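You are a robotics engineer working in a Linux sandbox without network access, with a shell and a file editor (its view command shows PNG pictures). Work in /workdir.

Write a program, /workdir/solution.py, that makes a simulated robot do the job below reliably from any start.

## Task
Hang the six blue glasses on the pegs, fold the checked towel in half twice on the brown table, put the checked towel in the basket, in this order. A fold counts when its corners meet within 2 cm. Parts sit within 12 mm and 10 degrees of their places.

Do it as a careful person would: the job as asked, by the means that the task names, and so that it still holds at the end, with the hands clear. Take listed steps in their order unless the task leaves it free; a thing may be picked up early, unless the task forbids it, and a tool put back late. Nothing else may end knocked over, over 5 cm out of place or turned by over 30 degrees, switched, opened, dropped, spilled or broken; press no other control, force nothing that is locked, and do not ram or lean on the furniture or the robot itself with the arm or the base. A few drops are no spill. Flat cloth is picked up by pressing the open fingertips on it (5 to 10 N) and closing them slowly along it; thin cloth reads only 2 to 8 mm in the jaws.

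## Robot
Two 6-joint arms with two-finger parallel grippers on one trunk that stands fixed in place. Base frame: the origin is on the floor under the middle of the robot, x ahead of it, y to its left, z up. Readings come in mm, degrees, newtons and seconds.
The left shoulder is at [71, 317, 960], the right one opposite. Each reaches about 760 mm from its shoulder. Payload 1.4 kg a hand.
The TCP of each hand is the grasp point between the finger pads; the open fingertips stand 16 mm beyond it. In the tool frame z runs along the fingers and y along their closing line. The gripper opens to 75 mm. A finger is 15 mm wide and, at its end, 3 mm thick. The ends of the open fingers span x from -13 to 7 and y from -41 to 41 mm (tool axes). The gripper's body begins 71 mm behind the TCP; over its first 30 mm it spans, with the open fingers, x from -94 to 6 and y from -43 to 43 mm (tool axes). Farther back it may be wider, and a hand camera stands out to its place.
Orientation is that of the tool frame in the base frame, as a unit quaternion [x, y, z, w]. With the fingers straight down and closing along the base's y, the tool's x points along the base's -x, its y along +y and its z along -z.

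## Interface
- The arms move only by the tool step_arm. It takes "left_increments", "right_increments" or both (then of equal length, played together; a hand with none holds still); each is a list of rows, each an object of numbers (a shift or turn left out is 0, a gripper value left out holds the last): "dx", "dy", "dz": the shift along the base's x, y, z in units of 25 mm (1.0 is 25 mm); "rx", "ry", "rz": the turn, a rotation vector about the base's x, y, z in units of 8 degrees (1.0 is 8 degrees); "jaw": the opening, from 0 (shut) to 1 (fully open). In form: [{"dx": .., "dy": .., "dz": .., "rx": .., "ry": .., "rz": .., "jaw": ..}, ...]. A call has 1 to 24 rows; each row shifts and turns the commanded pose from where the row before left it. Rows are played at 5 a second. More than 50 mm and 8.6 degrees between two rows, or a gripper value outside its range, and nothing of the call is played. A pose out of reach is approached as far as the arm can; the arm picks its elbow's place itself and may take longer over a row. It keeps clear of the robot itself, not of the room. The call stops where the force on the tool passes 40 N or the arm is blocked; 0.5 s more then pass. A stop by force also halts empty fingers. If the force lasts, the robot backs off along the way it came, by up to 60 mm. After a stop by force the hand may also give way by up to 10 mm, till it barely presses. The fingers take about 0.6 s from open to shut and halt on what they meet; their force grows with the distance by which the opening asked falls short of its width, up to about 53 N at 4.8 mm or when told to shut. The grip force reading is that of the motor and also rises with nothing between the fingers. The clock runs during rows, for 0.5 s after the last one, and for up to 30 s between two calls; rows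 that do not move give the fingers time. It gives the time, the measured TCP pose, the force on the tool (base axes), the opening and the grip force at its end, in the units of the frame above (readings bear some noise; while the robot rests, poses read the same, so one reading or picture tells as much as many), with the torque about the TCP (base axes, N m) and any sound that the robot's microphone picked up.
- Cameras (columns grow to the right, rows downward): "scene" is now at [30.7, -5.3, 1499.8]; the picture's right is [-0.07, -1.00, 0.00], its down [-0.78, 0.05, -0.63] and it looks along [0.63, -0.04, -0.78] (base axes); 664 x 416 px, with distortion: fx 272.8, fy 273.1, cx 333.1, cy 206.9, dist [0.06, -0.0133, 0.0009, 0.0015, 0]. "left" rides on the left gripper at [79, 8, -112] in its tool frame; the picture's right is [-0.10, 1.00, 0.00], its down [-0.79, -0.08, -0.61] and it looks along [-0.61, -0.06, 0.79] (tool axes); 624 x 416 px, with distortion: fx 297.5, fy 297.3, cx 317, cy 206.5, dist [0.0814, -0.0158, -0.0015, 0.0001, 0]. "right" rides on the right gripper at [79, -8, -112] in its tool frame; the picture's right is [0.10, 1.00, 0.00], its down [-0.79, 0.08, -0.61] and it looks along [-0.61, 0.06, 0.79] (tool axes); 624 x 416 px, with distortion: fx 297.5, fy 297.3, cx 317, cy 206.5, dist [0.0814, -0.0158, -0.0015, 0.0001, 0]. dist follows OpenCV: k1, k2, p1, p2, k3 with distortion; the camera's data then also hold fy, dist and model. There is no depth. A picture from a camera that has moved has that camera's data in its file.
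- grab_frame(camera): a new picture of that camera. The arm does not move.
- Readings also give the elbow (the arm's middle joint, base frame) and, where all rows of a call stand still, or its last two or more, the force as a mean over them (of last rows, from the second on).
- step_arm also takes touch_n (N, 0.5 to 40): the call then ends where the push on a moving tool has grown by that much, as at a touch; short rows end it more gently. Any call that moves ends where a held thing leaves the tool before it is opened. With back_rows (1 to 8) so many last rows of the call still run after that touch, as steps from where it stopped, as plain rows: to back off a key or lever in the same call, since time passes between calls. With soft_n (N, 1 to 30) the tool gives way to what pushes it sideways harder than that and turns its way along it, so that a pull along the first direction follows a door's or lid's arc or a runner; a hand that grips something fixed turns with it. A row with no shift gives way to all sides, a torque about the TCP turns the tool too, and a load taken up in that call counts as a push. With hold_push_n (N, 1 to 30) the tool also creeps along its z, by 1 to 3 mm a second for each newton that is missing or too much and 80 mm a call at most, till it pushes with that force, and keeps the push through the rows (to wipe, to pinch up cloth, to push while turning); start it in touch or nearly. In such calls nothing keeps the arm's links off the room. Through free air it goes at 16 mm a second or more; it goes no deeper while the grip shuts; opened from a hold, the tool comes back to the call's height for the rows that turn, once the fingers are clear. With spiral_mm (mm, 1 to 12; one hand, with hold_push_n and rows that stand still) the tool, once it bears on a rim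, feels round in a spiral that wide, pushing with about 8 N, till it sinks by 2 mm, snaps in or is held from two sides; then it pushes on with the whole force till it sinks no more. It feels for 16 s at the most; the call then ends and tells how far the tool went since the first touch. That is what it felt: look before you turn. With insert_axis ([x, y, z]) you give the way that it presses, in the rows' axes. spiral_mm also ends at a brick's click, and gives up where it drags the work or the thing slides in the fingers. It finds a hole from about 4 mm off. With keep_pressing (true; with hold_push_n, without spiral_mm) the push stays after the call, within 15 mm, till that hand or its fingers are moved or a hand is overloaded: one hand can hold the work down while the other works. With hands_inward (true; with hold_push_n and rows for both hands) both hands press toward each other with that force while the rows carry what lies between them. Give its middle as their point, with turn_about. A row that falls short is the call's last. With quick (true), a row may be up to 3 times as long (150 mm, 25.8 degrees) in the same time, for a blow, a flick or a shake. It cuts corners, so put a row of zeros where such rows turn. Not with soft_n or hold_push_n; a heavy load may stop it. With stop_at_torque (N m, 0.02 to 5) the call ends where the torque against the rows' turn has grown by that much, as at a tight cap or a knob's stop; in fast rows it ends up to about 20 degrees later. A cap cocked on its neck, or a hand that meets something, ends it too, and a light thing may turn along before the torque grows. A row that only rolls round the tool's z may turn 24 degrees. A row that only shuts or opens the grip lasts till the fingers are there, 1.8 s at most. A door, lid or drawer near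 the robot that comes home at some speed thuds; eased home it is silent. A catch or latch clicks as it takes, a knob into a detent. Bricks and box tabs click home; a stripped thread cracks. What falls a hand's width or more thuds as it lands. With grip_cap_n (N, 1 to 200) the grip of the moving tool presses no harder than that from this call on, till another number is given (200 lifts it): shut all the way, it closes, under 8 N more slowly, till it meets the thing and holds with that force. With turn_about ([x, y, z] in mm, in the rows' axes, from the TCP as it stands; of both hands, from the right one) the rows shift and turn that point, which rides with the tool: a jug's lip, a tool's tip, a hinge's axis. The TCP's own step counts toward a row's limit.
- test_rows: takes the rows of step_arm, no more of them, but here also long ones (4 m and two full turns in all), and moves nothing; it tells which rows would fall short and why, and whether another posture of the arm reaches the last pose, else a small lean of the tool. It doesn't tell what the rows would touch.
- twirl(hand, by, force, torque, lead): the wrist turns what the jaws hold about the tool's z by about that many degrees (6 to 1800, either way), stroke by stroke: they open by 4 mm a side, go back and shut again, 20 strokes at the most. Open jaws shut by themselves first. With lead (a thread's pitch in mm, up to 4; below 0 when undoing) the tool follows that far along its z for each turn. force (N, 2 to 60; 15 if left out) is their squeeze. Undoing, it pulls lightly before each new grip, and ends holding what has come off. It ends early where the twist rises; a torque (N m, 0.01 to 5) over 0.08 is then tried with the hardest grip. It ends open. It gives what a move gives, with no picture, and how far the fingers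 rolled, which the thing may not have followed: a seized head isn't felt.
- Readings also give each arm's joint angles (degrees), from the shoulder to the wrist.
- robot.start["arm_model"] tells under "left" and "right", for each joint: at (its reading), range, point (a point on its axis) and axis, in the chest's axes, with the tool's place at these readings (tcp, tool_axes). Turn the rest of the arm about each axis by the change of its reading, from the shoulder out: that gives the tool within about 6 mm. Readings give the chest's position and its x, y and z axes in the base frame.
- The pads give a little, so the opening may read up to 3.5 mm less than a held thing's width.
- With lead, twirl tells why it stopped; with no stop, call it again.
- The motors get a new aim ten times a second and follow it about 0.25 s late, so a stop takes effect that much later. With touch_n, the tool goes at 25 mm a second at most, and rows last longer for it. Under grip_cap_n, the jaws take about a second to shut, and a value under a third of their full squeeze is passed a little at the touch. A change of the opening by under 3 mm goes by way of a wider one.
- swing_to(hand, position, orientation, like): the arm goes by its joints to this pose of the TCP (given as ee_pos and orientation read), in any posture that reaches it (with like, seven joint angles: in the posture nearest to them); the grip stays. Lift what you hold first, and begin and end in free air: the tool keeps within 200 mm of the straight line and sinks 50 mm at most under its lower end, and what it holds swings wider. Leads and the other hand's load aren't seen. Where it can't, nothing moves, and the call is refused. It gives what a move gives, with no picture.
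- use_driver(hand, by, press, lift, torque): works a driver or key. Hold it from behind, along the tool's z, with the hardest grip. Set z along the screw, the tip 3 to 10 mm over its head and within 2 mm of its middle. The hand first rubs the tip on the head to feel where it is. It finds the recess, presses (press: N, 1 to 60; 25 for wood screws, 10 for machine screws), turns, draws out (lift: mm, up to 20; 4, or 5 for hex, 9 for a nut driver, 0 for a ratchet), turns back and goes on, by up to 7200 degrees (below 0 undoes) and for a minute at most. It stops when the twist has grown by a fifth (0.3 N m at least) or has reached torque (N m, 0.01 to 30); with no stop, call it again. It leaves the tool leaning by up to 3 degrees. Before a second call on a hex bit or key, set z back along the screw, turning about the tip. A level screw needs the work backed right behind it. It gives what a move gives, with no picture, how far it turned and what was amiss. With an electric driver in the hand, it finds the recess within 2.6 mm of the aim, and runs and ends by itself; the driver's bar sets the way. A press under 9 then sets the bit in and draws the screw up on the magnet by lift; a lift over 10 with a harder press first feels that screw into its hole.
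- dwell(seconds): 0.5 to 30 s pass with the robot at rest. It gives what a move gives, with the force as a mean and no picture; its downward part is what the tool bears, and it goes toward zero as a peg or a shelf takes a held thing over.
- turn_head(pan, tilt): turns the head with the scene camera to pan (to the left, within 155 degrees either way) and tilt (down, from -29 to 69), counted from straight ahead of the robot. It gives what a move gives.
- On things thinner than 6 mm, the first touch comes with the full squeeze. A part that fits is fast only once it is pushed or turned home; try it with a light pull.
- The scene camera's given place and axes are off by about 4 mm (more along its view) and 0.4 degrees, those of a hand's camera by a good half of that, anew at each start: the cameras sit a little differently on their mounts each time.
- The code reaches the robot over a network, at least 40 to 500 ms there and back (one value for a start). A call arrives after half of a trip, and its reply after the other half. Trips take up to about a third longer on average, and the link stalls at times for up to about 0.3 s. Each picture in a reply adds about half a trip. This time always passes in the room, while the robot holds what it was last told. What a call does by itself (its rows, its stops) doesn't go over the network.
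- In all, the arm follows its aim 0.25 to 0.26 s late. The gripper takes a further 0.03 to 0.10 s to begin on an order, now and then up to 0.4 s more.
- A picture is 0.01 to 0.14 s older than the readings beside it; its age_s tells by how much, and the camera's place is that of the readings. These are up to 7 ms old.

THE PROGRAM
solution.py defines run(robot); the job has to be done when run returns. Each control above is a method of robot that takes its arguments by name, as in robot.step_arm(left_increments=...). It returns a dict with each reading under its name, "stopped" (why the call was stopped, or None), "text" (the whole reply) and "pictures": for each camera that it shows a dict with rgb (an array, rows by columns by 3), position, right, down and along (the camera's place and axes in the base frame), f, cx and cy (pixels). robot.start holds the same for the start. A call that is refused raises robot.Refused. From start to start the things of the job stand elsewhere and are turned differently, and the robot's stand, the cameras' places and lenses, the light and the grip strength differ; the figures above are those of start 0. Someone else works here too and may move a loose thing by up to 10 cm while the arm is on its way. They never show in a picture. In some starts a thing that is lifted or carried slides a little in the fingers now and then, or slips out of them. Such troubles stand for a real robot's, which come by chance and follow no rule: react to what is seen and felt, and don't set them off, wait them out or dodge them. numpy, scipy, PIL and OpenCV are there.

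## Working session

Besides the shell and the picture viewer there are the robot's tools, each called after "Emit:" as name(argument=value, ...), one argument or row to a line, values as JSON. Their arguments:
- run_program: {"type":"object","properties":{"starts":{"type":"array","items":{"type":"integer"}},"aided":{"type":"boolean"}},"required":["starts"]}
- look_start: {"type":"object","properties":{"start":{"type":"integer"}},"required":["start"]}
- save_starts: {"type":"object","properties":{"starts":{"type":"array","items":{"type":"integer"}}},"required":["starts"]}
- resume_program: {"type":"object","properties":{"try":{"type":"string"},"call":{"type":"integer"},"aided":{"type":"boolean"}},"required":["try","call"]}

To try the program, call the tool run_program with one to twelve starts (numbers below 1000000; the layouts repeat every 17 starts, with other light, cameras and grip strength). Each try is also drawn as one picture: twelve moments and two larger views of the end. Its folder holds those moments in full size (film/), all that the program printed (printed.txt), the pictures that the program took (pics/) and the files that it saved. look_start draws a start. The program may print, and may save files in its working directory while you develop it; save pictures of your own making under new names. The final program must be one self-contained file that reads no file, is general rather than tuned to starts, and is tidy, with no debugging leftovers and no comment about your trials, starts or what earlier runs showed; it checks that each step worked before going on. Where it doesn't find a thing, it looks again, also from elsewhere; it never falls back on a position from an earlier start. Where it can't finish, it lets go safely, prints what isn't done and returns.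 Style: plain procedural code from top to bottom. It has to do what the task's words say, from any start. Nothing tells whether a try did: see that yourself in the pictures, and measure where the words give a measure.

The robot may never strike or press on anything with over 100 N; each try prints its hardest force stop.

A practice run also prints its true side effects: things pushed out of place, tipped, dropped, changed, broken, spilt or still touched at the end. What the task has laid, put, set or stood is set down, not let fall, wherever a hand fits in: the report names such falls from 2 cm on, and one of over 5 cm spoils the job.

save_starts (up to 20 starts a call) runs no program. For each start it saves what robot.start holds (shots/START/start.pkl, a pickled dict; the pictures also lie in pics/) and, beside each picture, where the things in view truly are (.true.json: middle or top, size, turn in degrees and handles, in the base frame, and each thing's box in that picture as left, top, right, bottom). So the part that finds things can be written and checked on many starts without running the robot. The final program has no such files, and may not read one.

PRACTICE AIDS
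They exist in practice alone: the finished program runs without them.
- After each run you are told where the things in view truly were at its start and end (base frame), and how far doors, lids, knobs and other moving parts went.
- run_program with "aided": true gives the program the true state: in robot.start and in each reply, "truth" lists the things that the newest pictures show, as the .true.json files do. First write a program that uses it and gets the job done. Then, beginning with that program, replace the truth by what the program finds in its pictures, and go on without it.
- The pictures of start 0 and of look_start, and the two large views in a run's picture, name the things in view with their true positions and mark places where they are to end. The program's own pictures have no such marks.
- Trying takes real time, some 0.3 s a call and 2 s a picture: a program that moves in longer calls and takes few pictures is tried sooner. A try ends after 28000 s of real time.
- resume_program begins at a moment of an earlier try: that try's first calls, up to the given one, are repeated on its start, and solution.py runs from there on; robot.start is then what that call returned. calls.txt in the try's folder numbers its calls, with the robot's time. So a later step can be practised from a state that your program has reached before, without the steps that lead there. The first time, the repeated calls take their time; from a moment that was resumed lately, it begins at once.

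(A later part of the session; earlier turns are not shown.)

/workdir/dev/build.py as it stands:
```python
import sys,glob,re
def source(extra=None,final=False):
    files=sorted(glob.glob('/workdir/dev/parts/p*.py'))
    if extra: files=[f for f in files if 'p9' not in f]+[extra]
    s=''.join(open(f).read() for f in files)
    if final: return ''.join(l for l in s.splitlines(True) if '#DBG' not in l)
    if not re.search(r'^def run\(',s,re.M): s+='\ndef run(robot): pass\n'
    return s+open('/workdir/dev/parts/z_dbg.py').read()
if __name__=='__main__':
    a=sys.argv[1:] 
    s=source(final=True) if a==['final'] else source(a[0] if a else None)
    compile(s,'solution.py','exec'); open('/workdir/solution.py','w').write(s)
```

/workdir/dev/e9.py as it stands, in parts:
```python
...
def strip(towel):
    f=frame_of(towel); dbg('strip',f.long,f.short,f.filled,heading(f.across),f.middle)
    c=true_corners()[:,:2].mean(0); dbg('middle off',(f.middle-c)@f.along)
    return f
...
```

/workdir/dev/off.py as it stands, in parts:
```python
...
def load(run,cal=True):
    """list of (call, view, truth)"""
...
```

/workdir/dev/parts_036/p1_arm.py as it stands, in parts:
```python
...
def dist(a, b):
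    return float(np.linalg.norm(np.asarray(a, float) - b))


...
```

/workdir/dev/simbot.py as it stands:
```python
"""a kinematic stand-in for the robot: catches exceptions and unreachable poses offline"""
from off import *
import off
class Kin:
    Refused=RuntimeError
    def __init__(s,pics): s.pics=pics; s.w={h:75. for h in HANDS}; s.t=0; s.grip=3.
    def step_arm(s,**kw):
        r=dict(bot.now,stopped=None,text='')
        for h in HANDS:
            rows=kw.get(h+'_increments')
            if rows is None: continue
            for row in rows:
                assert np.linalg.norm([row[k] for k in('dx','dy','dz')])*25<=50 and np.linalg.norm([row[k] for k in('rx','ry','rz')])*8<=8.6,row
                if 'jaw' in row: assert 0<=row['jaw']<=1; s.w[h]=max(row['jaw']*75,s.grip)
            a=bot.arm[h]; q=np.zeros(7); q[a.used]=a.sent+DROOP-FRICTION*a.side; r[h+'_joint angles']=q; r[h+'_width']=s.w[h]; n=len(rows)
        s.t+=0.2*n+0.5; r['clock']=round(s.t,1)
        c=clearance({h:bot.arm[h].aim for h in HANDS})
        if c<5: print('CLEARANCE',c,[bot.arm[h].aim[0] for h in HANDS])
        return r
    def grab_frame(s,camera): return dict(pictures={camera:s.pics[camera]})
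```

```bash
cd /workdir/dev; cat parts/z_dbg.py | sed -n 1,124p; cat off.py; cat ed36.py | head -20
```

```text
# ---- development only
import time, pickle
np.set_printoptions(precision=1, suppress=True, linewidth=200)
DBG=SimpleNamespace(log=[],t0=time.time(),calls=0,file=None,truth={},echo=False,pics=0)
def dbg(*a):
    s=' '.join(str(np.round(x,2) if isinstance(x,float) else x) for x in a)
    if DBG.echo: print(s)
    if DBG.file: DBG.file.write(s+'\n'); DBG.file.flush()
def dbg_call(targets):
    r=bot.now
    extra=[l[:150] for l in r['text'].split('\n') if 'reach' in l or 'sound' in l or 'heard' in l or 'thud' in l or 'clear' in l]
    s=f"   [{DBG.calls}] t={r['clock']} real={time.time()-DBG.t0:.0f} {r['stopped'] or ''} {' '.join(extra)}"
    for h in targets:
        p,R=where(h); a=bot.arm[h]
        s+=f" {h[0]}:{p} off{p-a.aim[0]} rot{turn_between(a.aim[1],R)} held{a.sent+DROOP-joints(h)} F{r[h+'_contact_force']} w{r[h+'_width']}/{r[h+'_finger_force']}"
    dbg(s)
def truth(name): return DBG.truth.get(name)
def dbg_save(name,img): cv2.imwrite(f'dbg_{DBG.calls:03d}_{name}.png',img)
class Proxy:
    def __init__(s,r):
        s.r=r; s.start=r.start; s.Refused=r.Refused; s.keep('start',{},r.start)
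    def keep(s,name,kw,r):
        gl=[t for t in r.get('truth') or [] if t['name']=='blue glass']
        for t in r.get('truth') or []: DBG.truth[t['name']]=t
        if gl: DBG.truth['glasses']=gl
        rec={k:v for k,v in r.items() if k not in('pictures','text')}
        rec['pictures']={c:dict(p,rgb=cv2.imencode('.png',p['rgb'])[1]) for c,p in (r.get('pictures') or {}).items()}
        cal={h:(a.errors.copy(),a.side.copy(),a.sent.copy(),a.goal.copy()) for h,a in bot.arm.items()} if hasattr(bot,'arm') else None
        DBG.log.append(dict(call=DBG.calls,name=name,kw=kw,r=rec,cal=cal,head=getattr(bot,'head_error',None)))
    def __getattr__(s,name):
        def f(**kw):
            r=getattr(s.r,name)(**kw); DBG.calls+=1; s.keep(name,kw,r)
            if name=='grab_frame':
                t=[t for t in r.get('truth') or [] if t['name']=='checked towel']
                dbg(f"   [{DBG.calls}] look {kw['camera']}",*([np.array(t[0]['own_corners']).astype(int).tolist(),t[0]['lies_open'],t[0]['top_z']] if t else []))
            return r
        return f
def dbg_mark(name,**extra):
    keep={k:v for k,v in vars(bot).items() if k not in('robot','views','first_scene')}
    pickle.dump((DBG.calls,keep,DBG.truth,extra),open(f'mark_{name}.pkl','wb')); dbg('MARK',name,'call',DBG.calls)
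def dbg_resume(robot,run,name):
    DBG.calls,keep,DBG.truth,extra=pickle.load(open(f'/workdir/runs/{run}/mark_{name}.pkl','rb'))
    vars(bot).update(keep); bot.robot=robot; return extra
def dbg_restore(robot,run,call):
    dbg_resume(robot,run,'glasses'); DBG.calls=call
    e=[e for e in pickle.load(open(f'/workdir/runs/{run}/log.pkl','rb')) if e['call']<=call]
    bot.now=[x['r'] for x in e if 'clock' in x['r']][-1]
    for h,a in bot.arm.items():
        a.errors,a.side,a.sent,a.goal=e[-1]['cal'][h]; a.aim=forward(h,a.goal)[:2]; a.push=np.zeros(3)
_run=run
def run(robot):
    DBG.file=open('log.txt','w'); DBG.t0=time.time()
    try: _run(Proxy(robot))
    except Exception as e:
        import traceback; dbg('CRASH',traceback.format_exc()); print('CRASH',repr(e)[:100])
    finally:
        dbg('END real',time.time()-DBG.t0); pickle.dump(DBG.log,open('log.pkl','wb'))
DBG.force={}
def dbg_pick(name,*options):
    x=DBG.force.get(name,options[bot.dice.integers(len(options))]); dbg('VARIANT',name,x); return x
def true_corners():
    t=truth('checked towel'); return np.array(t['own_corners']) if t else None
def dbg_corners(ends):
    c=true_corners()
    if c is None: return ''
    out={}
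    for h,e in ends.items():
        d=(c[:,:2]-e.corner)@np.c_[e.out,e.inward]; out[h]=[np.round(x).astype(int).tolist() for x in d if np.linalg.norm(x)<60]
    return out
def dbg_top():
    c=true_corners()
    if c is not None: bot.top_ply=list(np.argsort(c[:,0])[:2])
def true_plies():
    c=true_corners()
    if c is None or not hasattr(bot,'top_ply'): return None
    return [dict(zip(HANDS,sorted(x[:,:2],key=lambda p:-p[1]))) for x in (c[bot.top_ply],np.delete(c,bot.top_ply,0))]
def dbg_ply(hand,end,top,low):
    t=true_plies(); A=np.c_[end.out,end.inward]
    try: br=edge_level(end.line,140,40,110)
    except Miss: br=0
    dbg('GAP',hand,'top',top,'low',low,'breadth',br,'ear',end.ear,*(['true diff',(t[0][hand]-t[1][hand])@A,'low',(t[1][hand]-end.corner)@A] if t else []))
def dbg_pad(end,top):
    def lv(*a):
        try: return edge_level(*a)
        except Miss: return 0
    dbg('PAD top',top,'ear',end.ear,'breadth',lv(end.line,146,25,80),lv(end.line,146,90,150),'length',lv(end.line[:,::-1],195,20,60),lv(end.line[:,::-1],195,60,110)); dbg_sub('pad',end)
DBG.cheat=True; DBG.limit=3250; DBG.memo={}
def dbg_late(more=0): return time.time()-DBG.t0>DBG.limit+250*more
def dbg_follow(paths,goals,gaps):
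    for h,path in paths.items():
        short=max(dist(forward(h,q)[0],p[0]) for q,p in zip(goals[h][1:],path))
        if short>5: dbg('SHORT',h,path[-1][0],short)
    if min(gaps)<10: dbg('NEAR',min(gaps),gaps[0],gaps[-1])
def dbg_spread():
    c=true_corners()
    return 0 if c is None else max(dist(a[:2],b[:2]) for a,b in itertools.combinations(c,2))
def dbg_sub(label,end):
    c=true_corners()
    if c is None: return
    order=getattr(bot,'top_ply',[0,1]); order=list(order)+[i for i in range(4) if i not in order]
    dbg('SUB',label,np.c_[(c[order,:2]-end.corner)@np.c_[end.out,end.inward],c[order,2]-750].round().astype(int).tolist(),'spread',round(dbg_spread()),'top',truth('checked towel')['top_z'])
def dbg_holds(label,span):
    c=true_corners()
    if c is not None: dbg(label,'span',span,{h:(int(np.linalg.norm(c-where(h)[0],axis=1).argmin()),round(np.linalg.norm(c-where(h)[0],axis=1).min())) for h in HANDS})
def score(label):
    c=true_corners()
    if c is None: return dbg('SCORE',label,'t',bot.now['clock'])
    t=truth('checked towel'); pairs=list(itertools.combinations(c,2))
    dbg('SCORE',label,'t',bot.now['clock'],'xy',round(max(dist(a[:2],b[:2]) for a,b in pairs)),'xyz',round(max(dist(a,b) for a,b in pairs)),'rel',(c-[*c[:,:2].mean(0).round(),750]).astype(int).tolist(),'open',t['lies_open'],'top',t['top_z'])
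def dbg_crash():
    import traceback; dbg('CRASH',traceback.format_exc())
def dbg_trials(end):
    pick=lambda:dbg_pick('thick',4.0,6.0,8.5)
    for k in range(2):
        if true_corners() is None or dbg_late(2) or dbg_spread()>42: break
        R,flap=scoop('right',end,56.0,pick()); start=on_end(end,INSET,flap)
        go('right',carried('right',start+end.inward*18,42,R),carried('right',start+end.inward*50,58,R),step=12,rest=2)
        dbg_sub('ARC',end); look('right')
        go('right',carried('right',start+end.inward*18,42,R),step=12)
        set_down(end,flap,0,R)
        end=look_at_end('right',end); top=top_corner(end,bot.margins['left']*(-1,1)+(SHORT,0)); dbg_pad(end,top)
    park(['right'])
    return end,pick()
"""offline: load the current code and the logs"""
import build,sys,pickle,glob,os
from mont import mont
exec(compile(build.source(),'sol','exec'))
DBG.echo=True
class Fake:
    def __init__(s,start): s.start=start
    def grab_frame(s,camera): return dict(pictures={camera:s.pic})
def fake_look(now,cam,pic):
    bot.now=now; bot.robot.pic=pic; return look(cam)
def load(run,cal=True):
    """list of (call, view, truth)"""
    L=pickle.load(open(f'/workdir/runs/{run}/log.pkl','rb'))
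    st=L[0]['r']
    if 'arm_model' not in st: st=pickle.load(open('/workdir/shots/3/start.pkl','rb'))
    connect(Fake(st)); now=st; out=[]
    for e in L:
        if 'clock' in e['r']: now=e['r']
        if e['name']=='grab_frame':
            if e['cal']:
                for h in HANDS: bot.arm[h].errors,bot.arm[h].side=e['cal'][h][:2]
                bot.head_error=e['head']
            for cam,p in e['r']['pictures'].items():
                v=fake_look(now,cam,dict(p,rgb=cv2.imdecode(p['rgb'],1))); v['call']=e['call']; v['truth']={t['name']:t for t in e['r'].get('truth') or []}; v['all']=e['r'].get('truth') or []; v['now']=now
                out.append(v)
    return out
def bgr(v): return cv2.cvtColor(v['rgb'],cv2.COLOR_RGB2BGR).copy()
import re
def sub(f,a,b,n=1):
    s=open('parts/'+f).read(); assert s.count(a)>=1,(f,a); assert n!=1 or s.count(a)==1,(f,a,s.count(a)); open('parts/'+f,'w').write(s.replace(a,b))
def between(f,a,b,new):
    s=open('parts/'+f).read(); i=s.index(a); j=s.index(b,i) if b else len(s); open('parts/'+f,'w').write(s[:i]+new+s[j:])
sub('p3_glass.py','''    loose = find_glasses(view, blue, places[taken])[len(taken):]
''','''    loose = []
    for foot in find_glasses(view, blue, places[taken])[len(taken):]:
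        peg = int(np.linalg.norm(places - foot, axis=1).argmin())
        if dist(places[peg], foot) < 30 and peg not in taken:
            taken.append(peg)
        else:
            loose.append(foot)
''')
sub('p3_glass.py','(np.abs(under).sum() + 1500) and lower','(np.abs(under).sum() + 3000) and lower')
sub('p1_arm.py','''        bot.now = bot.robot.step_arm(**rows, **options)
        dbg_call(targets)  #DBG
        if bot.now["stopped"] or "out of reach" in bot.now["text"]:
            for hand in targets:
                restart_aim(hand, joints(hand), True)
```

```bash
cd /workdir/runs; for d in 036_*; do grep -n -B4 "an edge of the towel" $d/log.txt | grep -E "look|MISS|frame" | cut -c1-170 | sed "s/^/$d /"; done; cat ../dev/t_w.py; grep -hE "PAD|OVERHANG|SUB pad|BASKET frame|GAP" 036_*/log.txt | cut -c1-170 | head -120
```

```text
036_start175 390-frame 374.84 249.82 area 0.82 filled 0.9 1.68
036_start175 392-   [258] look left [[590, -140, 753], [592, 222, 753], [386, 212, 751], [449, -134, 755]] 0.78 784.0
036_start175 393-   [259] look right [[590, -140, 753], [592, 222, 753], [386, 212, 751], [449, -134, 755]] 0.78 784.0
036_start175 394:MISS an edge of the towel is not to be seen
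036_start175 922-frame 360.02 268.75 area 0.79 filled 0.85 -1.84
036_start175 924-   [568] look left [[569, -131, 765], [625, 145, 757], [370, 191, 751], [401, -153, 754]] 0.76 779.0
036_start175 925-   [569] look right [[569, -131, 765], [625, 145, 757], [370, 191, 751], [401, -153, 754]] 0.76 779.0
036_start175 926:MISS an edge of the towel is not to be seen
036_start181 488-frame 379.51 257.2 area 0.87 filled 0.92 0.6
036_start181 490-   [312] look left [[551, -46, 758], [551, 326, 763], [335, 313, 751], [367, -16, 751]] 0.83 780.0
036_start181 491-   [313] look right [[551, -46, 758], [551, 326, 763], [335, 313, 751], [367, -16, 751]] 0.83 780.0
036_start181 492:MISS an edge of the towel is not to be seen
036_start186 615-frame 364.75 234.64 area 0.72 filled 0.87 -0.47
036_start186 617-   [402] look left [[360, 203, 752], [337, -161, 766], [496, -122, 768], [487, 155, 754]] 0.68 780.0
036_start186 618:MISS an edge of the towel is not to be seen
import sys
from off import *
# t_w.py cols zoom run:calls -> crops round the true corners nearest to the camera
ims=[];labs=[]; cols=int(sys.argv[1]); half=int(sys.argv[2])
for a in sys.argv[3:]:
    run,c=a.split(':'); want=set()
    for x in c.split(','):
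        lo,hi=(x.split('-')*2)[:2] if '-' in x else (x,x); want|=set(range(int(lo),int(hi)+1))
    for v in load(run):
        if v['call'] in want and v['name']!='scene':
            t=v['truth'].get('checked towel'); C=np.array(t['own_corners']); d=np.linalg.norm(C-v['place'],axis=1); near=C[d<d.min()+60]
            m=project(v,near.mean(0)); m=np.clip(m+(0,half*0.45),half,(624-half,416-half)).astype(int); k=390/(2*half)
            im=cv2.resize(bgr(v)[m[1]-half:m[1]+half,m[0]-half:m[0]+half],(390,390),interpolation=cv2.INTER_CUBIC)
            for i,c in enumerate(C):
                p=((project(v,c)-m+half)*k).astype(int); cv2.circle(im,tuple(p.tolist()),3,(255,255,0)); cv2.putText(im,f'{i}:{c[2]-750:.0f}',tuple((p+4).tolist()),0,.4,(255,0,0))
            ims.append(im); labs.append(f"{run[9:]} {v['call']} {v['name']}")
mont(ims,'m1.png',cols,1,labs)
GAP left top [-0.5  1.7] low 0 breadth 135.31 ear 1.42 true diff [-2.9  6.2] low [ 6.8 -3.8]
GAP right top [-1.7  0.6] low 0 breadth 134.27 ear 0.49 true diff [-9.  -0.1] low [9.8 0.1]
PAD top [-0.5  5.9] ear 0.58 breadth 127.55 0 length 188.15 185.42
SUB pad [[5, -4, 11], [3, -2, 1], [6, 11, 19], [5, 16, 1]] spread 20 top 775.0
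OVERHANG [-7.7 20.1]
PAD top [-1.3  0.8] ear 3.33 breadth 131.45 128.37 length 185.74 182.46
SUB pad [[6, -1, 6], [24, -1, 1], [2, 2, 7], [13, 19, 1]] spread 23 top 777.0
PAD top [-1.3 -4.5] ear 0.53 breadth 129.76 131.6 length 179.61 175.77
SUB pad [[8, -4, 3], [25, -2, 1], [4, -3, 4], [10, 13, 1]] spread 21 top 773.0
BASKET frame 224.84 168.87 area 0.29 filled 0.8 False
GAP left top [-2.  -0.2] low 0 breadth 127.31 ear 3.43 true diff [-151.1  -15.7] low [152.6  16.2]
GAP right top [0.3 0.5] low 0 breadth 134.99 ear 0.94 true diff [-44.1 -25.3] low [44.8 27.8]
PAD top [14.9 16.8] ear 9.39 breadth 140.97 0 length 184.89 202.74
SUB pad [[9, 3, 1], [1, 24, 14], [165, 186, 1], [74, 16, 2]] spread 237 top 790.0
OVERHANG [ 9.  14.7]
GAP left top [-0.4 -3.7] low 0 breadth 137.56 ear 0.54 true diff [-20.1 -39.3] low [16.9 39. ]
GAP right top [ 1.3 12.8] low 0 breadth 144.56 ear 11.46 true diff [-26.9  17. ] low [28.6 -4.4]
GAP left top [-1.2 -0. ] low 0 breadth 137.4 ear 0.08 true diff [-19.  -19.3] low [19.4 18.8]
GAP right top [-0.6  4.8] low 0 breadth 139.83 ear 4.28 true diff [-39.1  -9.7] low [41.9 14.8]
PAD top [-0.3  3.6] ear 0.82 breadth 138.77 0 length 184.47 186.95
SUB pad [[3, -3, 3], [4, 10, 1], [29, 9, 3], [13, 26, 17]] spread 31 top 781.0
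OVERHANG [-3.3 36.5]
PAD top [ -2.9 -11.4] ear 5.23 breadth 133.65 151.09 length 172.45 171.44
SUB pad [[11, -11, 8], [3, 7, 1], [29, 4, 1], [10, -4, 15]] spread 27 top 780.0
PAD top [-1.6 21.7] ear 16.11 breadth 145.54 0 length 181.33 180.58
SUB pad [[28, 5, 5], [19, 30, 1], [47, 33, 1], [19, 6, 11]] spread 36 top 780.0
BASKET frame 324.99 144.85 area 0.37 filled 0.82 False
GAP left top [-1.1 -0.4] low 0 breadth 137.59 ear 0.99 true diff [-20.4 -15.8] low [25.9 16.1]
GAP right top [-0.7  4.5] low 0 breadth 136.48 ear 2.48 true diff [-6.   4.4] low [14.5 -3.2]
PAD top [-4.4 -3.1] ear 10.54 breadth 131.97 0 length 195.12 196.33
SUB pad [[10, 10, 1], [17, 6, 8], [26, -4, 2], [18, 42, 20]] spread 46 top 777.0
OVERHANG [4.6 0.9]
BASKET frame 204.4 149.39 area 0.26 filled 0.87 True
PAD top [-1.7 -6.3] ear 13.05 breadth 136.15 0 length 201.91 197.77
SUB pad [[17, 17, 13], [19, 19, 15], [42, 22, 5], [17, 44, 23]] spread 34 top 778.0
GAP left top [ 0.1 -0.5] low 0 breadth 134.83 ear 0.09 true diff [0. 3.] low [ 0.7 -1. ]
GAP right top [-0.9  4.1] low 0 breadth 137.28 ear 3.9 true diff [-3.9  1.4] low [4.2 3.4]
PAD top [ 2.1 16.1] ear 3.55 breadth 134.02 0 length 187.21 186.55
SUB pad [[2, 8, 6], [-1, 8, 4], [3, 22, 19], [5, 2, 2]] spread 20 top 769.0
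OVERHANG [-1.2  2.1]
PAD top [-0.7  8.5] ear 7.02 breadth 127.85 0 length 182.94 180.88
SUB pad [[3, 10, 8], [6, 3, 2], [1, 12, 17], [11, 1, 1]] spread 15 top 767.0
PAD top [-1.  -2.6] ear 1.6 breadth 125.65 0 length 171.32 169.84
SUB pad [[1, 3, 4], [-5, 14, 1], [0, -1, 17], [32, 15, 1]] spread 37 top 773.0
BASKET frame 198.02 141.05 area 0.23 filled 0.85 True
PAD top [7.4 9.6] ear 7.46 breadth 129.96 0 length 182.04 177.15
SUB pad [[1, 13, 20], [1, 25, 5], [1, 16, 31], [24, 20, 5]] spread 25 top 782.0
GAP left top [-6.1  0.7] low 0 breadth 133.48 ear 4.16 true diff [-1.3 -7.9] low [12.8 14.4]
GAP right top [ 3.4 12. ] low 0 breadth 143.95 ear 8.43 true diff [-30.5  13.6] low [36.  -7.8]
PAD top [11.1 17.3] ear 11.39 breadth 143.69 0 length 201.67 200.89
SUB pad [[22, -12, 3], [4, 54, 6], [46, 34, 1], [19, 23, 14]] spread 68 top 787.0
OVERHANG [-6.5 49.1]
GAP left top [-0.   0.4] low 0 breadth 137.17 ear 2.36 true diff [-1.9  3.2] low [-1.  -1.2]
GAP right top [-0.6  9.3] low 0 breadth 138.11 ear 1.72 true diff [-5.   2.4] low [0.2 4. ]
GAP left top [-0.2  0.2] low 0 breadth 137.9 ear 4.78 true diff [-4.  -0.9] low [5.  2.2]
GAP right top [-0.8  1.2] low 0 breadth 132.88 ear 0.8 true diff [-4.   0.3] low [0.6 4.7]
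PAD top [2.5 6.2] ear 3.24 breadth 130.17 0 length 178.59 178.39
SUB pad [[-2, 5, 1], [-3, 4, 14], [-4, 21, 19], [1, 3, 1]] spread 18 top 770.0
OVERHANG [ 2.5 -0.4]
PAD top [ 2.5 -1.9] ear 6.31 breadth 128.99 127.68 length 177.09 172.29
SUB pad [[2, 4, 1], [0, 3, 10], [1, 10, 22], [11, 4, 1]] spread 12 top 778.0
PAD top [ 1.8 -0.4] ear 5.91 breadth 128.64 0 length 177.31 173.47
SUB pad [[19, 8, 4], [3, 5, 7], [-4, 8, 20], [3, 6, 1]] spread 23 top 779.0
BASKET frame 204.82 149.52 area 0.25 filled 0.85 True
PAD top [12.4  9.1] ear 8.38 breadth 132.43 0 length 188.54 185.46
SUB pad [[8, 13, 5], [7, 13, 17], [1, 28, 27], [-2, 21, 5]] spread 16 top 780.0
GAP left top [-0.4  0.9] low 0 breadth 135.72 ear 1.14 true diff [-3.9  5.2] low [ 4.  -4.7]
GAP right top [3.9 1.3] low 0 breadth 134.74 ear 2.98 true diff [-15.2  -2.2] low [20.1  5.9]
PAD top [ 9.2 -6.4] ear 4.87 breadth 131.6 0 length 183.17 189.85
SUB pad [[-1, 2, 23], [-1, -3, 3], [-5, 33, 16], [20, -11, 1]] spread 45 top 789.0
OVERHANG [-2.7 -8.5]
BASKET frame 215.99 147.79 area 0.26 filled 0.84 False
GAP left top [-1.5  0.5] low 0 breadth 130.19 ear 2.23 true diff [-4.  -0.9] low [ 5.3 -1.6]
GAP right top [2.7 3.5] low 0 breadth 133.49 ear 2.07 true diff [-2.   5.1] low [ 7.  -0.3]
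GAP left top [-0.4 -0.4] low 0 breadth 137.62 ear 4.55 true diff [-0.8  4.1] low [15.  -0.6]
GAP right top [-0.8  1. ] low 0 breadth 134.71 ear 3.09 true diff [-5.1 -2.6] low [15.8  3.2]
PAD top [-0.4  2.4] ear 0.26 breadth 128.41 0 length 202.18 200.21
SUB pad [[10, 26, 1], [14, -5, 1], [14, 6, 21], [13, 37, 1]] spread 42 top 771.0
OVERHANG [-7.  38.8]
BASKET frame 319.83 162.07 area 0.39 filled 0.78 False
GAP left top [-0.4 -1.7] low 0 breadth 136.26 ear 2.09 true diff [-2.   0.1] low [11.9 -0.5]
GAP right top [-0.2 -0.1] low 0 breadth 137.13 ear 2.63 true diff [-10.8   4.2] low [18.9 -3.1]
PAD top [ 0.8 -7.2] ear 3.63 breadth 132.95 0 length 177.26 174.74
SUB pad [[13, -6, 10], [9, 8, 4], [14, 15, 14], [22, 6, 1]] spread 21 top 771.0
OVERHANG [-1. 12.]
PAD top [ 1.2 21.7] ear 1.52 breadth 133.9 0 length 180.08 178.64
SUB pad [[11, -5, 2], [15, 29, 1], [13, 0, 11], [22, 16, 1]] spread 34 top 773.0
PAD top [ 1.8 15.6] ear 1.88 breadth 136.14 0 length 171.97 171.15
SUB pad [[13, -7, 1], [23, 24, 1], [16, -4, 10], [25, 9, 1]] spread 33 top 779.0
BASKET frame 241.95 168.76 area 0.3 filled 0.77 True
GAP left top [-1.8  3.4] low 0 breadth 137.77 ear 5.35 true diff [ 4.6 12.6] low [ 1.9 -0.7]
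GAP right top [-2.   0.2] low 0 breadth 138.83 ear 2.96 true diff [-6.   1.5] low [3.6 1. ]
PAD top [11.3  9.6] ear 2.28 breadth 137.35 0 length 197.49 197.13
SUB pad [[-7, 39, 2], [0, -2, 1], [4, 9, 10], [13, 28, 1]] spread 40 top 780.0
OVERHANG [-4.4 33.3]
GAP left top [ 0.2 11.2] low 0 breadth 136.01 ear 1.12 true diff [ 3.3 11.4] low [-3.5 -3.7]
GAP right top [-0.4  0. ] low 0 breadth 137.91 ear 2.35 true diff [-4.7 -7.6] low [1.9 9. ]
PAD top [-0.2  9.5] ear 1.59 breadth 133.39 0 length 181.61 183.78
SUB pad [[-6, -1, 4], [-5, 4, 8], [2, 4, 13], [2, 2, 1]] spread 9 top 770.0
OVERHANG [-1.1 -2.5]
PAD top [-3.9 -7.2] ear 14.0 breadth 129.99 130.45 length 166.42 0
SUB pad [[6, 23, 2], [2, 22, 4], [1, 12, 22], [7, 9, 1]] spread 15 top 778.0
PAD top [-0.1 -4.4] ear 4.94 breadth 137.55 0 length 166.35 0
SUB pad [[9, 15, 1], [7, 33, 6], [-1, 1, 6], [13, 28, 1]] spread 32 top 784.0
BASKET frame 221.17 149.71 area 0.24 filled 0.76 False
```

```bash
cd /workdir/dev; cat > t_area.py <<'E'
import re,glob
rows=[]
for d in sorted(glob.glob('../runs/03[3-6]_*')):
    try: L=[l.strip() for l in open(d+'/log.txt') if re.match(r'frame|FLAT|GAP|MISS|ENDS|SCORE',l)]
    except: continue
    for i,l in enumerate(L):
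        if l.startswith('frame') and float(l.split()[4])>0.66:
            seq=[]
            for m in L[i+1:i+12]:
                if m.startswith('MISS'): break
                seq.append(m)
            fr=[m for m in seq if m.startswith('frame')]
            sc=[m for m in seq if m.startswith('SCORE state1')]
            if fr and sc:
                rel=eval(re.search(r'rel (\[\[.*?\]\])',sc[0]).group(1))
                rel.sort(key=lambda p:p[1]); import math
                e=[round(math.dist(rel[0][:2],rel[1][:2])),round(math.dist(rel[2][:2],rel[3][:2]))]
                en=[re.search(r'\{.*?\}',m).group(0) for m in seq if m.startswith('ENDS')][:2]
                lk=[m.split()[-1] for m in seq if m.startswith('FLAT')]
                rows.append((float(l.split()[4]),d[8:],l[6:],'| strip',fr[0][6:],'| R,L',e,lk,[list(eval(x).values()) for x in en]))
for r in sorted(rows): print(*r[1:])
E
python3 t_area.py
```

```text
036_start176 378.73 219.85 area 0.77 filled 0.95 -0.28 | strip 375.11 157.08 area 0.49 filled 0.85 -1.3 | R,L [52, 151] ['-3.21', '-2.08'] [[0.9, 1.1], [3.4, 0.9]]
035_start168 389.76 239.56 area 0.81 filled 0.9 -2.32 | strip 390.14 157.49 area 0.52 filled 0.88 0.75 | R,L [17, 31] ['2.68', '-11.34'] [[4.1, 0.6], [18.9, 7.1]]
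035_start171 364.57 254.15 area 0.81 filled 0.91 -0.42 | strip 372.26 149.17 area 0.49 filled 0.91 -1.02 | R,L [28, 10] ['9.91', '8.9'] [[9.9, 6.3], [0.2, 2.3]]
036_start178 383.75 240.52 area 0.82 filled 0.91 -2.08 | strip 379.77 146.22 area 0.51 filled 0.96 0.27 | R,L [7, 26] ['1.13', '-2.34'] [[2.0, 0.3], [1.0, 2.5]]
036_start182 394.91 246.87 area 0.82 filled 0.87 6.84 | strip 381.3 152.17 area 0.5 filled 0.9 0.82 | R,L [16, 6] ['0.34', '0.1'] [[1.4, 5.5], [1.1, 3.0]]
035_start172 373.06 245.39 area 0.83 filled 0.94 2.37 | strip 376.57 148.08 area 0.49 filled 0.92 1.01 | R,L [20, 36] ['1.08', '-3.85'] [[11.5, 1.0], [5.7, 5.6]]
036_start177 371.87 252.76 area 0.83 filled 0.91 1.76 | strip 375.14 152.56 area 0.51 filled 0.92 0.25 | R,L [41, 28] ['7.59', '0.13'] [[1.2, 7.7], [0.1, 4.3]]
036_start184 373.83 260.45 area 0.84 filled 0.89 3.3 | strip 394.96 150.82 area 0.52 filled 0.9 0.75 | R,L [30, 30] ['7.36', '-16.29'] [[3.7, 12.1], [14.1, 15.6]]
035_start168 377.95 277.38 area 0.85 filled 0.83 -1.66 | strip 387.0 159.0 area 0.52 filled 0.87 -0.0 | R,L [17, 41] ['-0.61', '-11.77'] [[4.5, 1.1], [19.1, 7.3]]
035_start170 389.7 246.53 area 0.85 filled 0.91 3.01 | strip 374.85 153.05 area 0.51 filled 0.92 1.77 | R,L [9, 16] ['1.71', '4.82'] [[1.6, 5.9], [1.2, 4.7]]
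035_start171 373.62 248.47 area 0.85 filled 0.95 -0.54 | strip 382.45 156.6 area 0.52 filled 0.89 0.25 | R,L [13, 21] ['7.55', '1.75'] [[1.6, 3.2], [16.3, 7.2]]
035_start172 375.17 254.74 area 0.85 filled 0.92 0.95 | strip 378.01 158.07 area 0.51 filled 0.88 0.77 | R,L [24, 25] ['0.7', '-5.64'] [[0.6, 11.2], [14.5, 5.5]]
035_start172 376.42 251.26 area 0.85 filled 0.93 2.9 | strip 380.8 156.19 area 0.53 filled 0.91 1.28 | R,L [33, 24] ['-2.59', '-7.57'] [[1.7, 10.8], [12.4, 2.6]]
035_start172 377.03 242.21 area 0.85 filled 0.96 2.17 | strip 380.79 155.25 area 0.53 filled 0.92 1.67 | R,L [35, 25] ['-3.68', '-8.48'] [[1.6, 11.4], [8.1, 2.9]]
036_start176 389.7 247.04 area 0.85 filled 0.91 0.77 | strip 381.87 157.99 area 0.51 filled 0.88 1.53 | R,L [30, 46] ['2.31', '-5.15'] [[2.7, 2.7], [0.5, 11.5]]
036_start181 377.56 248.31 area 0.85 filled 0.94 2.35 | strip 376.57 146.52 area 0.5 filled 0.94 -0.27 | R,L [5, 4] ['8.6', '-4.77'] [[1.1, 13.3], [2.4, 1.7]]
035_start166 378.07 244.92 area 0.86 filled 0.96 0.81 | strip 385.76 155.63 area 0.53 filled 0.91 0.53 | R,L [27, 19] ['-0.38', '-6.18'] [[9.9, 1.6], [8.1, 12.3]]
035_start166 381.04 243.96 area 0.86 filled 0.95 0.42 | strip 377.18 149.84 area 0.51 filled 0.93 -0.55 | R,L [12, 22] ['1.51', '-2.5'] [[0.1, 5.3], [0.7, 0.7]]
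035_start167 379.12 245.88 area 0.86 filled 0.96 -2.09 | strip 376.94 147.62 area 0.51 filled 0.95 -1.93 | R,L [4, 4] ['0.1', '-0.12'] [[1.9, 0.8], [2.4, 0.7]]
035_start167 382.36 245.0 area 0.86 filled 0.95 1.03 | strip 379.5 148.93 area 0.51 filled 0.93 -0.49 | R,L [4, 8] ['2.16', '0.67'] [[1.0, 1.8], [1.0, 1.0]]
035_start167 384.0 243.0 area 0.86 filled 0.96 -0.0 | strip 379.2 151.71 area 0.51 filled 0.91 -1.01 | R,L [26, 9] ['0.39', '-1.63'] [[1.0, 1.9], [4.3, 3.7]]
035_start172 383.54 247.68 area 0.86 filled 0.93 1.0 | strip 379.67 151.73 area 0.5 filled 0.9 1.23 | R,L [20, 37] ['-0.72', '-6.86'] [[14.0, 1.7], [7.3, 7.7]]
036_start175 380.31 255.87 area 0.86 filled 0.91 2.49 | strip 376.78 149.47 area 0.5 filled 0.92 0.75 | R,L [9, 7] ['-0.22', '1.17'] [[3.0, 1.2], [1.4, 0.5]]
036_start177 375.0 256.5 area 0.86 filled 0.93 -0.0 | strip 387.17 155.76 area 0.53 filled 0.9 -0.27 | R,L [12, 39] ['7.57', '-9.67'] [[10.9, 1.2], [21.4, 3.7]]
036_start180 380.19 260.68 area 0.86 filled 0.89 3.04 | strip 384.09 163.66 area 0.52 filled 0.86 2.8 | R,L [32, 8] ['4.71', '-10.98'] [[2.5, 2.0], [4.2, 8.4]]
036_start183 376.72 254.0 area 0.86 filled 0.93 -0.83 | strip 380.9 147.56 area 0.5 filled 0.93 0.74 | R,L [5, 4] ['4.95', '0.41'] [[2.9, 8.9], [2.2, 2.1]]
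035_start164 383.93 253.95 area 0.87 filled 0.92 -6.58 | strip 387.0 156.0 area 0.54 filled 0.92 -0.0 | R,L [15, 32] ['-2.8', '-12.76'] [[5.4, 0.2], [8.1, 5.9]]
035_start164 385.69 258.49 area 0.87 filled 0.9 -1.87 | strip 379.78 155.29 area 0.52 filled 0.91 -0.74 | R,L [5, 27] ['0.45', '-5.24'] [[0.8, 3.5], [3.2, 1.9]]
035_start165 380.38 245.64 area 0.87 filled 0.96 -1.33 | strip 379.5 157.5 area 0.54 filled 0.93 -0.0 | R,L [38, 22] ['3.34', '-7.81'] [[1.3, 8.4], [1.7, 2.2]]
035_start166 380.2 254.66 area 0.87 filled 0.93 -1.19 | strip 380.24 147.33 area 0.51 filled 0.94 -0.5 | R,L [19, 11] ['1.17', '0.79'] [[5.5, 2.7], [5.3, 0.6]]
035_start166 386.63 251.44 area 0.87 filled 0.93 -0.58 | strip 387.26 154.56 area 0.52 filled 0.89 -1.19 | R,L [29, 27] ['-2.32', '-8.51'] [[2.0, 9.8], [14.1, 3.4]]
035_start168 378.56 245.38 area 0.87 filled 0.96 0.98 | strip 385.63 157.99 area 0.52 filled 0.88 0.76 | R,L [15, 28] ['-3.74', '-10.5'] [[2.6, 2.2], [14.5, 7.8]]
036_start181 380.09 247.77 area 0.87 filled 0.95 -0.75 | strip 378.73 146.96 area 0.5 filled 0.93 0.53 | R,L [4, 4] ['-3.93', '-5.34'] [[6.2, 0.5], [4.8, 0.8]]
036_start186 379.79 257.72 area 0.87 filled 0.92 -4.57 | strip 376.59 150.76 area 0.51 filled 0.92 0.25 | R,L [6, 14] ['1.26', '-2.88'] [[5.2, 1.3], [5.3, 3.0]]
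035_start165 384.84 248.31 area 0.88 filled 0.95 0.3 | strip 376.8 152.43 area 0.5 filled 0.9 0.75 | R,L [5, 17] ['-0.14', '-0.83'] [[8.1, 1.4], [0.6, 1.8]]
035_start166 384.0 267.0 area 0.88 filled 0.89 -0.0 | strip 387.06 150.11 area 0.51 filled 0.9 0.25 | R,L [21, 28] ['-2.72', '-9.5'] [[1.2, 9.7], [15.6, 0.9]]
035_start169 379.5 261.73 area 0.89 filled 0.93 -2.94 | strip 378.09 160.61 area 0.55 filled 0.93 -0.5 | R,L [22, 19] ['-3.15', '-3.56'] [[2.8, 0.9], [2.2, 0.9]]
035_start173 380.72 273.37 area 0.89 filled 0.88 4.7 | strip 379.31 155.3 area 0.51 filled 0.89 4.87 | R,L [12, 6] ['-2.74', '-4.56'] [[3.5, 2.1], [0.3, 5.3]]
036_start179 386.22 253.39 area 0.89 filled 0.94 1.68 | strip 378.61 150.73 area 0.51 filled 0.92 1.08 | R,L [4, 3] ['0.93', '-3.0'] [[4.0, 7.1], [0.1, 3.9]]
035_start166 381.63 273.61 area 0.91 filled 0.9 5.49 | strip 386.96 156.66 area 0.53 filled 0.9 -0.25 | R,L [29, 22] ['-1.52', '-8.61'] [[10.4, 1.3], [4.5, 14.2]]
035_start173 384.39 261.94 area 0.91 filled 0.93 1.19 | strip 377.34 147.7 area 0.5 filled 0.94 3.22 | R,L [18, 5] ['-1.18', '-0.72'] [[1.2, 3.3], [1.2, 0.2]]
036_start184 378.98 259.28 area 0.91 filled 0.96 0.76 | strip 378.04 150.25 area 0.5 filled 0.91 -0.5 | R,L [6, 4] ['0.27', '-2.75'] [[2.9, 2.6], [4.6, 3.1]]
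036_start185 383.94 264.41 area 0.91 filled 0.92 1.99 | strip 375.18 152.44 area 0.51 filled 0.92 0.74 | R,L [11, 2] ['0.33', '0.67'] [[2.3, 2.8], [2.1, 2.6]]
036_start186 386.29 263.25 area 0.91 filled 0.93 0.98 | strip 382.57 149.26 area 0.51 filled 0.92 1.0 | R,L [9, 13] ['5.26', '-4.95'] [[2.7, 1.8], [1.1, 2.3]]
035_start169 379.49 287.87 area 1.01 filled 0.96 -4.67 | strip 388.24 159.43 area 0.53 filled 0.88 -0.98 | R,L [23, 13] ['-2.73', '-11.12'] [[2.8, 3.5], [3.8, 13.8]]
```

```bash
cd /workdir/dev; cat > t_bk.py <<'E'
import re,glob,pickle,numpy as np
for d in sorted(glob.glob('../runs/03[56]_*')):
    try: L=open(d+'/log.txt').read().split('\n'); P=pickle.load(open(d+'/log.pkl','rb'))
    except: continue
    for i,l in enumerate(L):
        if l.startswith('BASKET frame'):
            call=[int(re.match(r'\s+\[(\d+)\]',m).group(1)) for m in L[:i] if re.match(r'\s+\[(\d+)\]',m)][-1]
            e=[e for e in P if e['call']==call][0]; T={t['name']:t for t in e['r'].get('truth') or []}
            b=[t for n,t in T.items() if 'basket' in n]
            est=[m for m in L[:i] if m.startswith('basket')][-1]
            if not b: print(d,'no truth'); continue
            b=b[0]; c=np.array(T['checked towel']['own_corners'])
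            e_=np.array(re.findall(r'-?\d+\.?\d*',est),float)
            a=np.radians(e_[2]); A=np.array([[np.cos(a),-np.sin(a)],[np.sin(a),np.cos(a)]])
            ctr=np.array(b.get('middle') or b.get('top'))[:2]
            print(d[8:],call,l[13:],'| est',e_,'true',ctr,b.get('turn'),'corners',((c[:,:2]-ctr)@A).round().astype(int).tolist())
E
python3 t_bk.py; grep -hE "SUB (lifted|over|BASKET)" ../runs/036_*/log.txt | head -40
```

```text
035_start164 385 310.22 170.28 area 0.4 filled 0.77 False | est [ 433.2  -214.3   -15.      0.59] true [ 424. -211.] None corners [[-59, -92], [-103, 160], [-99, 160], [-90, -72]]
035_start164 553 320.99 162.14 area 0.38 filled 0.76 False | est [ 432.8  -215.1   -15.4     0.54] true [ 424. -211.] None corners [[-93, -68], [-121, 176], [-118, 157], [-72, -126]]
035_start165 295 326.19 162.6 area 0.4 filled 0.79 False | est [ 413.3  -362.5    -1.8     0.49] true [ 412. -360.] None corners [[-76, 215], [-78, -94], [-85, -99], [-75, 216]]
035_start165 415 236.8 149.2 area 0.26 filled 0.76 True | est [ 410.7  -366.3    -1.1     0.52] true [ 409. -364.] None corners [[-84, -101], [-78, -74], [-64, 126], [-73, -80]]
035_start169 332 327.96 164.44 area 0.38 filled 0.73 False | est [ 502.3  -400.1   -25.5     0.59] true [ 485. -392.] None corners [[-219, 124], [-62, -113], [-62, -91], [-223, 135]]
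035_start170 317 217.16 194.91 area 0.29 filled 0.71 True | est [ 501.9  -320.9    20.6     0.63] true [ 499. -317.] None corners [[-22, -89], [-22, -99], [-31, -94], [-82, 49]]
035_start171 293 199.5 143.65 area 0.23 filled 0.82 True | est [ 444.1 -316.5  -22.     0.6] true [ 436. -315.] None corners [[-91, -80], [-83, -88], [-88, -89], [-65, -67]]
036_start175 384 224.84 168.87 area 0.29 filled 0.8 False | est [ 6.022e+02 -3.561e+02 -9.000e+00  3.700e-01] true [ 528. -344.] None corners [[-64, -71], [-80, -110], [-96, -109], [-135, 11]]
036_start177 376 324.99 144.85 area 0.37 filled 0.82 False | est [ 532.1  -403.8    -3.7     0.63] true [ 525. -400.] None corners [[-65, -72], [-141, 207], [-131, 208], [-60, -86]]
036_start178 348 204.4 149.39 area 0.26 filled 0.87 True | est [ 383.4 -245.4    0.     0.6] true [ 389. -245.] None corners [[-5, -101], [-31, -79], [-28, -104], [-30, -106]]
036_start179 342 198.02 141.05 area 0.23 filled 0.85 True | est [ 384.4  -275.     -5.5     0.53] true [ 380. -275.] None corners [[-64, -98], [-63, -110], [-63, -107], [-41, -97]]
036_start181 550 204.82 149.52 area 0.25 filled 0.85 True | est [ 432.6  -217.4   -15.1     0.61] true [ 424. -213.] None corners [[-83, -116], [-84, -116], [-91, -102], [-94, -109]]
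036_start182 447 215.99 147.79 area 0.26 filled 0.84 False | est [ 406.6  -378.1    -5.1     0.56] true [ 407. -375.] None corners [[-89, -103], [-95, -98], [-100, -62], [-78, -81]]
036_start184 297 319.83 162.07 area 0.39 filled 0.78 False | est [ 416.8  -388.9    -5.8     0.55] true [ 422. -387.] None corners [[-87, 200], [-92, -91], [-92, -92], [-81, 226]]
036_start185 348 241.95 168.76 area 0.3 filled 0.77 True | est [ 5.42e+02 -3.07e+02 -1.22e+01  5.30e-01] true [ 537. -304.] None corners [[-66, -76], [-65, -106], [-82, -112], [-135, 43]]
036_start186 528 221.17 149.71 area 0.24 filled 0.76 False | est [ 511.8  -397.    -24.7     0.61] true [ 493. -391.] None corners [[-68, -119], [-76, -80], [-65, -94], [-69, -78]]
SUB lifted [[19, -4, 94], [19, 10, 84], [5, 6, 103], [-20, 16, 1]] spread 43 top 856.0
SUB over [[35, -280, 70], [36, -267, 61], [21, -270, 79], [-14, -166, 20]] spread 125 top 832.0
SUB BASKET [[12, -296, 5], [37, -261, 5], [-4, -292, 6], [-14, -166, 16]] spread 133 top 777.0
SUB lifted [[34, 7, 79], [25, 32, 1], [48, 38, 3], [35, 18, 107]] spread 33 top 857.0
SUB over [[114, -282, 53], [44, -6, 1], [54, -3, 16], [117, -272, 82]] spread 294 top 832.0
SUB BASKET [[113, -278, 6], [44, -6, 1], [54, -4, 15], [119, -291, 17]] spread 304 top 818.0
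SUB lifted [[10, 14, 99], [15, 30, 103], [39, 2, 78], [19, 40, 82]] spread 43 top 853.0
SUB over [[23, -250, 73], [28, -235, 77], [51, -261, 52], [31, -228, 57]] spread 38 top 827.0
SUB BASKET [[26, -291, 13], [27, -289, 15], [50, -285, 5], [23, -264, 23]] spread 34 top 778.0
SUB lifted [[11, 11, 117], [11, -4, 87], [18, 42, 116], [34, 2, 82]] spread 47 top 867.0
SUB over [[-26, -255, 87], [-26, -270, 58], [-15, -224, 86], [-4, -266, 53]] spread 47 top 837.0
SUB BASKET [[-41, -292, 20], [-40, -280, 5], [-40, -289, 31], [-17, -283, 5]] spread 25 top 782.0
SUB lifted [[21, 16, 99], [2, 38, 103], [11, 48, 113], [8, 15, 98]] spread 33 top 867.0
SUB over [[-27, -245, 72], [-43, -221, 76], [-33, -212, 87], [-41, -243, 70]] spread 34 top 839.0
SUB BASKET [[-56, -288, 5], [-57, -288, 17], [-60, -273, 27], [-64, -279, 5]] spread 16 top 780.0
SUB lifted [[8, 34, 91], [2, 5, 99], [-3, 27, 75], [15, 2, 77]] spread 34 top 849.0
SUB over [[21, -242, 60], [19, -272, 70], [14, -255, 48], [32, -273, 48]] spread 33 top 820.0
SUB BASKET [[22, -296, 29], [28, -302, 9], [12, -260, 22], [36, -283, 5]] spread 43 top 793.0
SUB lifted [[9, 30, 1], [22, -9, 80], [22, 33, 114], [12, 38, 1]] spread 48 top 864.0
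SUB over [[9, 21, 1], [-11, -270, 51], [-8, -228, 87], [13, 39, 1]] spread 313 top 837.0
SUB BASKET [[9, 21, 1], [-28, -265, 5], [-28, -266, 8], [18, 45, 2]] spread 318 top 805.0
SUB lifted [[26, -6, 83], [18, 10, 77], [26, -9, 99], [1, 20, 1]] spread 39 top 866.0
SUB over [[83, -269, 48], [78, -250, 43], [84, -272, 64], [49, -126, 27]] spread 150 top 830.0
SUB BASKET [[86, -293, 5], [90, -263, 5], [68, -295, 7], [47, -132, 28]] spread 165 top 783.0
SUB lifted [[13, 19, 85], [15, 30, 93], [0, 3, 85], [21, 21, 84]] spread 29 top 859.0
SUB over [[52, -256, 55], [59, -248, 62], [33, -261, 52], [58, -257, 54]] spread 28 top 824.0
SUB BASKET [[44, -287, 5], [49, -270, 13], [28, -310, 8], [42, -270, 7]] spread 42 top 785.0
```

```bash
cd /workdir/dev; cat t_s.py; cat t_d4.py; cat mont.py
```

```text
import sys
from off import *
# t_s.py cols run[:lo-hi] ... -> crops of the scene pictures after the glasses
ims=[];labs=[]; cols=int(sys.argv[1])
for a in sys.argv[2:]:
    run,_,c=a.partition(':'); lo,hi=map(int,c.split('-')) if c else (141,9999)
    for v in load(run):
        if v['name']=='scene' and lo<=v['call']<=hi:
            m=project(v,np.array([440,20,790.])).astype(int); im=bgr(v).copy()
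            t=v['truth'].get('checked towel')
            im=cv2.resize(im[max(m[1]-75,0):m[1]+75,m[0]-100:m[0]+100],(300,225),interpolation=cv2.INTER_CUBIC)
            if t:
                for i,c in enumerate(t['own_corners']):
                    p=((project(v,np.array(c,float))-m+(100,75))*1.5).astype(int); cv2.putText(im,str(i),tuple((p+(-4,4)).tolist()),0,.45,(255,255,0),1)
            ims.append(im); labs.append(f"{run[9:]} {v['call']}")
mont(ims,'m1.png',cols,1,labs)
# dry run with a synthetic towel
import sys
LS=[int(x) for x in sys.argv[2:]]; WHAT=sys.argv[1]
import build
exec(open('simbot.py').read().replace('from off import *','exec(open("off.py").read())'))
dbg_call=lambda t:None
Kin.swing_to=lambda s,**kw:(print('SWING'),bot.now)[1]
RECT={}
def rect(out,left0,left1,depth,top=(0,0)): RECT.update(o=on_site(out,left0),w=left1-left0,d=depth,top=np.array(top))
def fake_map(view,centre,half,cell,thick=0,z=0):
    grid=plan_grid(centre,half,cell); ab=(grid-RECT['o'])@np.c_[bot.site.out,bot.site.left]
    mask=(ab[...,0]>0)&(ab[...,0]<RECT['d'])&(ab[...,1]>0)&(ab[...,1]<RECT['w'])
    return SimpleNamespace(grid=grid,cell=cell,mask=mask,unknown=np.zeros_like(mask),dye=np.cos(2*np.pi*(ab-RECT['top'])/CHECK).sum(2))
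real=dict(globals())
def walk():
    global towel_map,lay_out,hanging_length,pinch_middle
    t=see_towel(); lens=iter(LENS)
    def lo(length,span,axes):
        global towel_map
        real['lay_out'](length,span,axes); towel_map=fake_map
        far=(bot.arm['left'].aim[0][:2]-bot.site.hem)@bot.site.out
        w=min(span/2+17,160); m=(sum(a[0][:2] for a in aims(HANDS).values())/2-bot.site.hem)@bot.site.left; rect(0,m-w,m+w,far+25)
    lay_out=lo; hanging_length=lambda s,a:next(lens); pinch_middle=lambda t,p,c:p.at
    spread(t,0)
def folds():
    global towel_map,look_at_ends
    towel_map=fake_map; rect(0,-188,188,275)
    fold_lengthwise(flat_ends(SHORT,0.68,14)); rect(35,-188,188,145,(18,0))
    def r2(*a): real['rub'](*a); rect(35,-188,188,136)
    globals()['rub']=r2
    e=true_up(flat_ends(136,0.4,13))
    def la(ends):
        if list(ends)==['right'] and bot.folds==1: l=(ends['right'].corner-bot.site.hem)@bot.site.left; rect(35,l,l+340,136); RECT['l']=l
        return real['look_at_ends'](ends)
    look_at_ends=la
    fold_across(e); l=RECT['l']
    for how in ('press',):
        DBG.force['basket release']=how; rect(35,l,l+195,145); put_in_basket(look_at_folded()[0]); park()
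    c=(bot.basket[:2]-bot.site.hem)@np.c_[bot.site.out,bot.site.left]; rect(c[0]-80,c[1]-90,c[1]+100,145)
    try: look_in_basket()
    except Miss as m: print('  in basket',m)
    spread(see_towel(),0)
    bot.folds=2; rect(35,l,l+195,145); spread(see_towel(),0); recover()
seen=set(); LAY=pickle.load(open('lay.pkl','rb'))
for d in sorted(glob.glob('/workdir/runs/01[0-4]_start*'),reverse=True):
    run=os.path.basename(d); L=int(run[9:])%17
    if L in seen or not os.path.exists(d+'/mark_glasses.pkl') or (LS and L not in LS): continue
    seen.add(L); globals().update({k:real[k] for k in('towel_map','lay_out','hanging_length','pinch_middle','rub','look_at_ends','look')})
    c=pickle.load(open(d+'/mark_glasses.pkl','rb'))[0]; print('== layout',L,run)
    dbg=lambda *a:print('  ',*[np.round(x,1) if isinstance(x,float) else x for x in a]) if a[0] in('SHORT','NEAR','pull','scoop','PUSH TRAY','held moves','NOROOM','OFFSETS','SUB','lift: span','NO SMOOTH') else None
    V=[v for v in load(run) if v['call']>=c]; sc=[v for v in V if v['name']=='scene'][0]
    dbg_restore(Kin({}),run,c); DBG.truth={}; DBG.memo={}; look=lambda c:dict(sc,name='scene'); t=time.time()
    bot.folds=bot.set_back=0; bot.basket=None; bot.dice=np.random.default_rng(L); bot.tray=LAY[L]['tray']; LENS=[250,350,250,300,250]
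    try: park(); make_room(); globals()[WHAT]()
    except Miss as m:
        import traceback; print('MISS',m,[f.name for f in traceback.extract_tb(m.__traceback__)])
    print('cpu %.1f robot %.0f'%(time.time()-t,bot.robot.t))
import sys, cv2, numpy as np
def mont(files, out, cols=3, scale=1.0, labels=None):
    ims=[]
    for i,f in enumerate(files):
        im = cv2.imread(f) if isinstance(f,str) else f.copy()
        if scale!=1: im=cv2.resize(im,None,fx=scale,fy=scale,interpolation=cv2.INTER_AREA if scale<1 else cv2.INTER_CUBIC)
        t = labels[i] if labels else (f[-34:] if isinstance(f,str) else str(i))
        cv2.putText(im,t,(4,14),0,0.45,(0,0,0),3); cv2.putText(im,t,(4,14),0,0.45,(255,255,255),1)
        ims.append(im)
    h=max(i.shape[0] for i in ims); w=max(i.shape[1] for i in ims)
    rows=(len(ims)+cols-1)//cols
    M=np.zeros((rows*h,cols*w,3),np.uint8)
    for k,im in enumerate(ims):
        M[(k//cols)*h:(k//cols)*h+im.shape[0],(k%cols)*w:(k%cols)*w+im.shape[1]]=im
    cv2.imwrite(out,M)
if __name__=='__main__':
    mont(sys.argv[4:],sys.argv[1],int(sys.argv[2]),float(sys.argv[3]))
```

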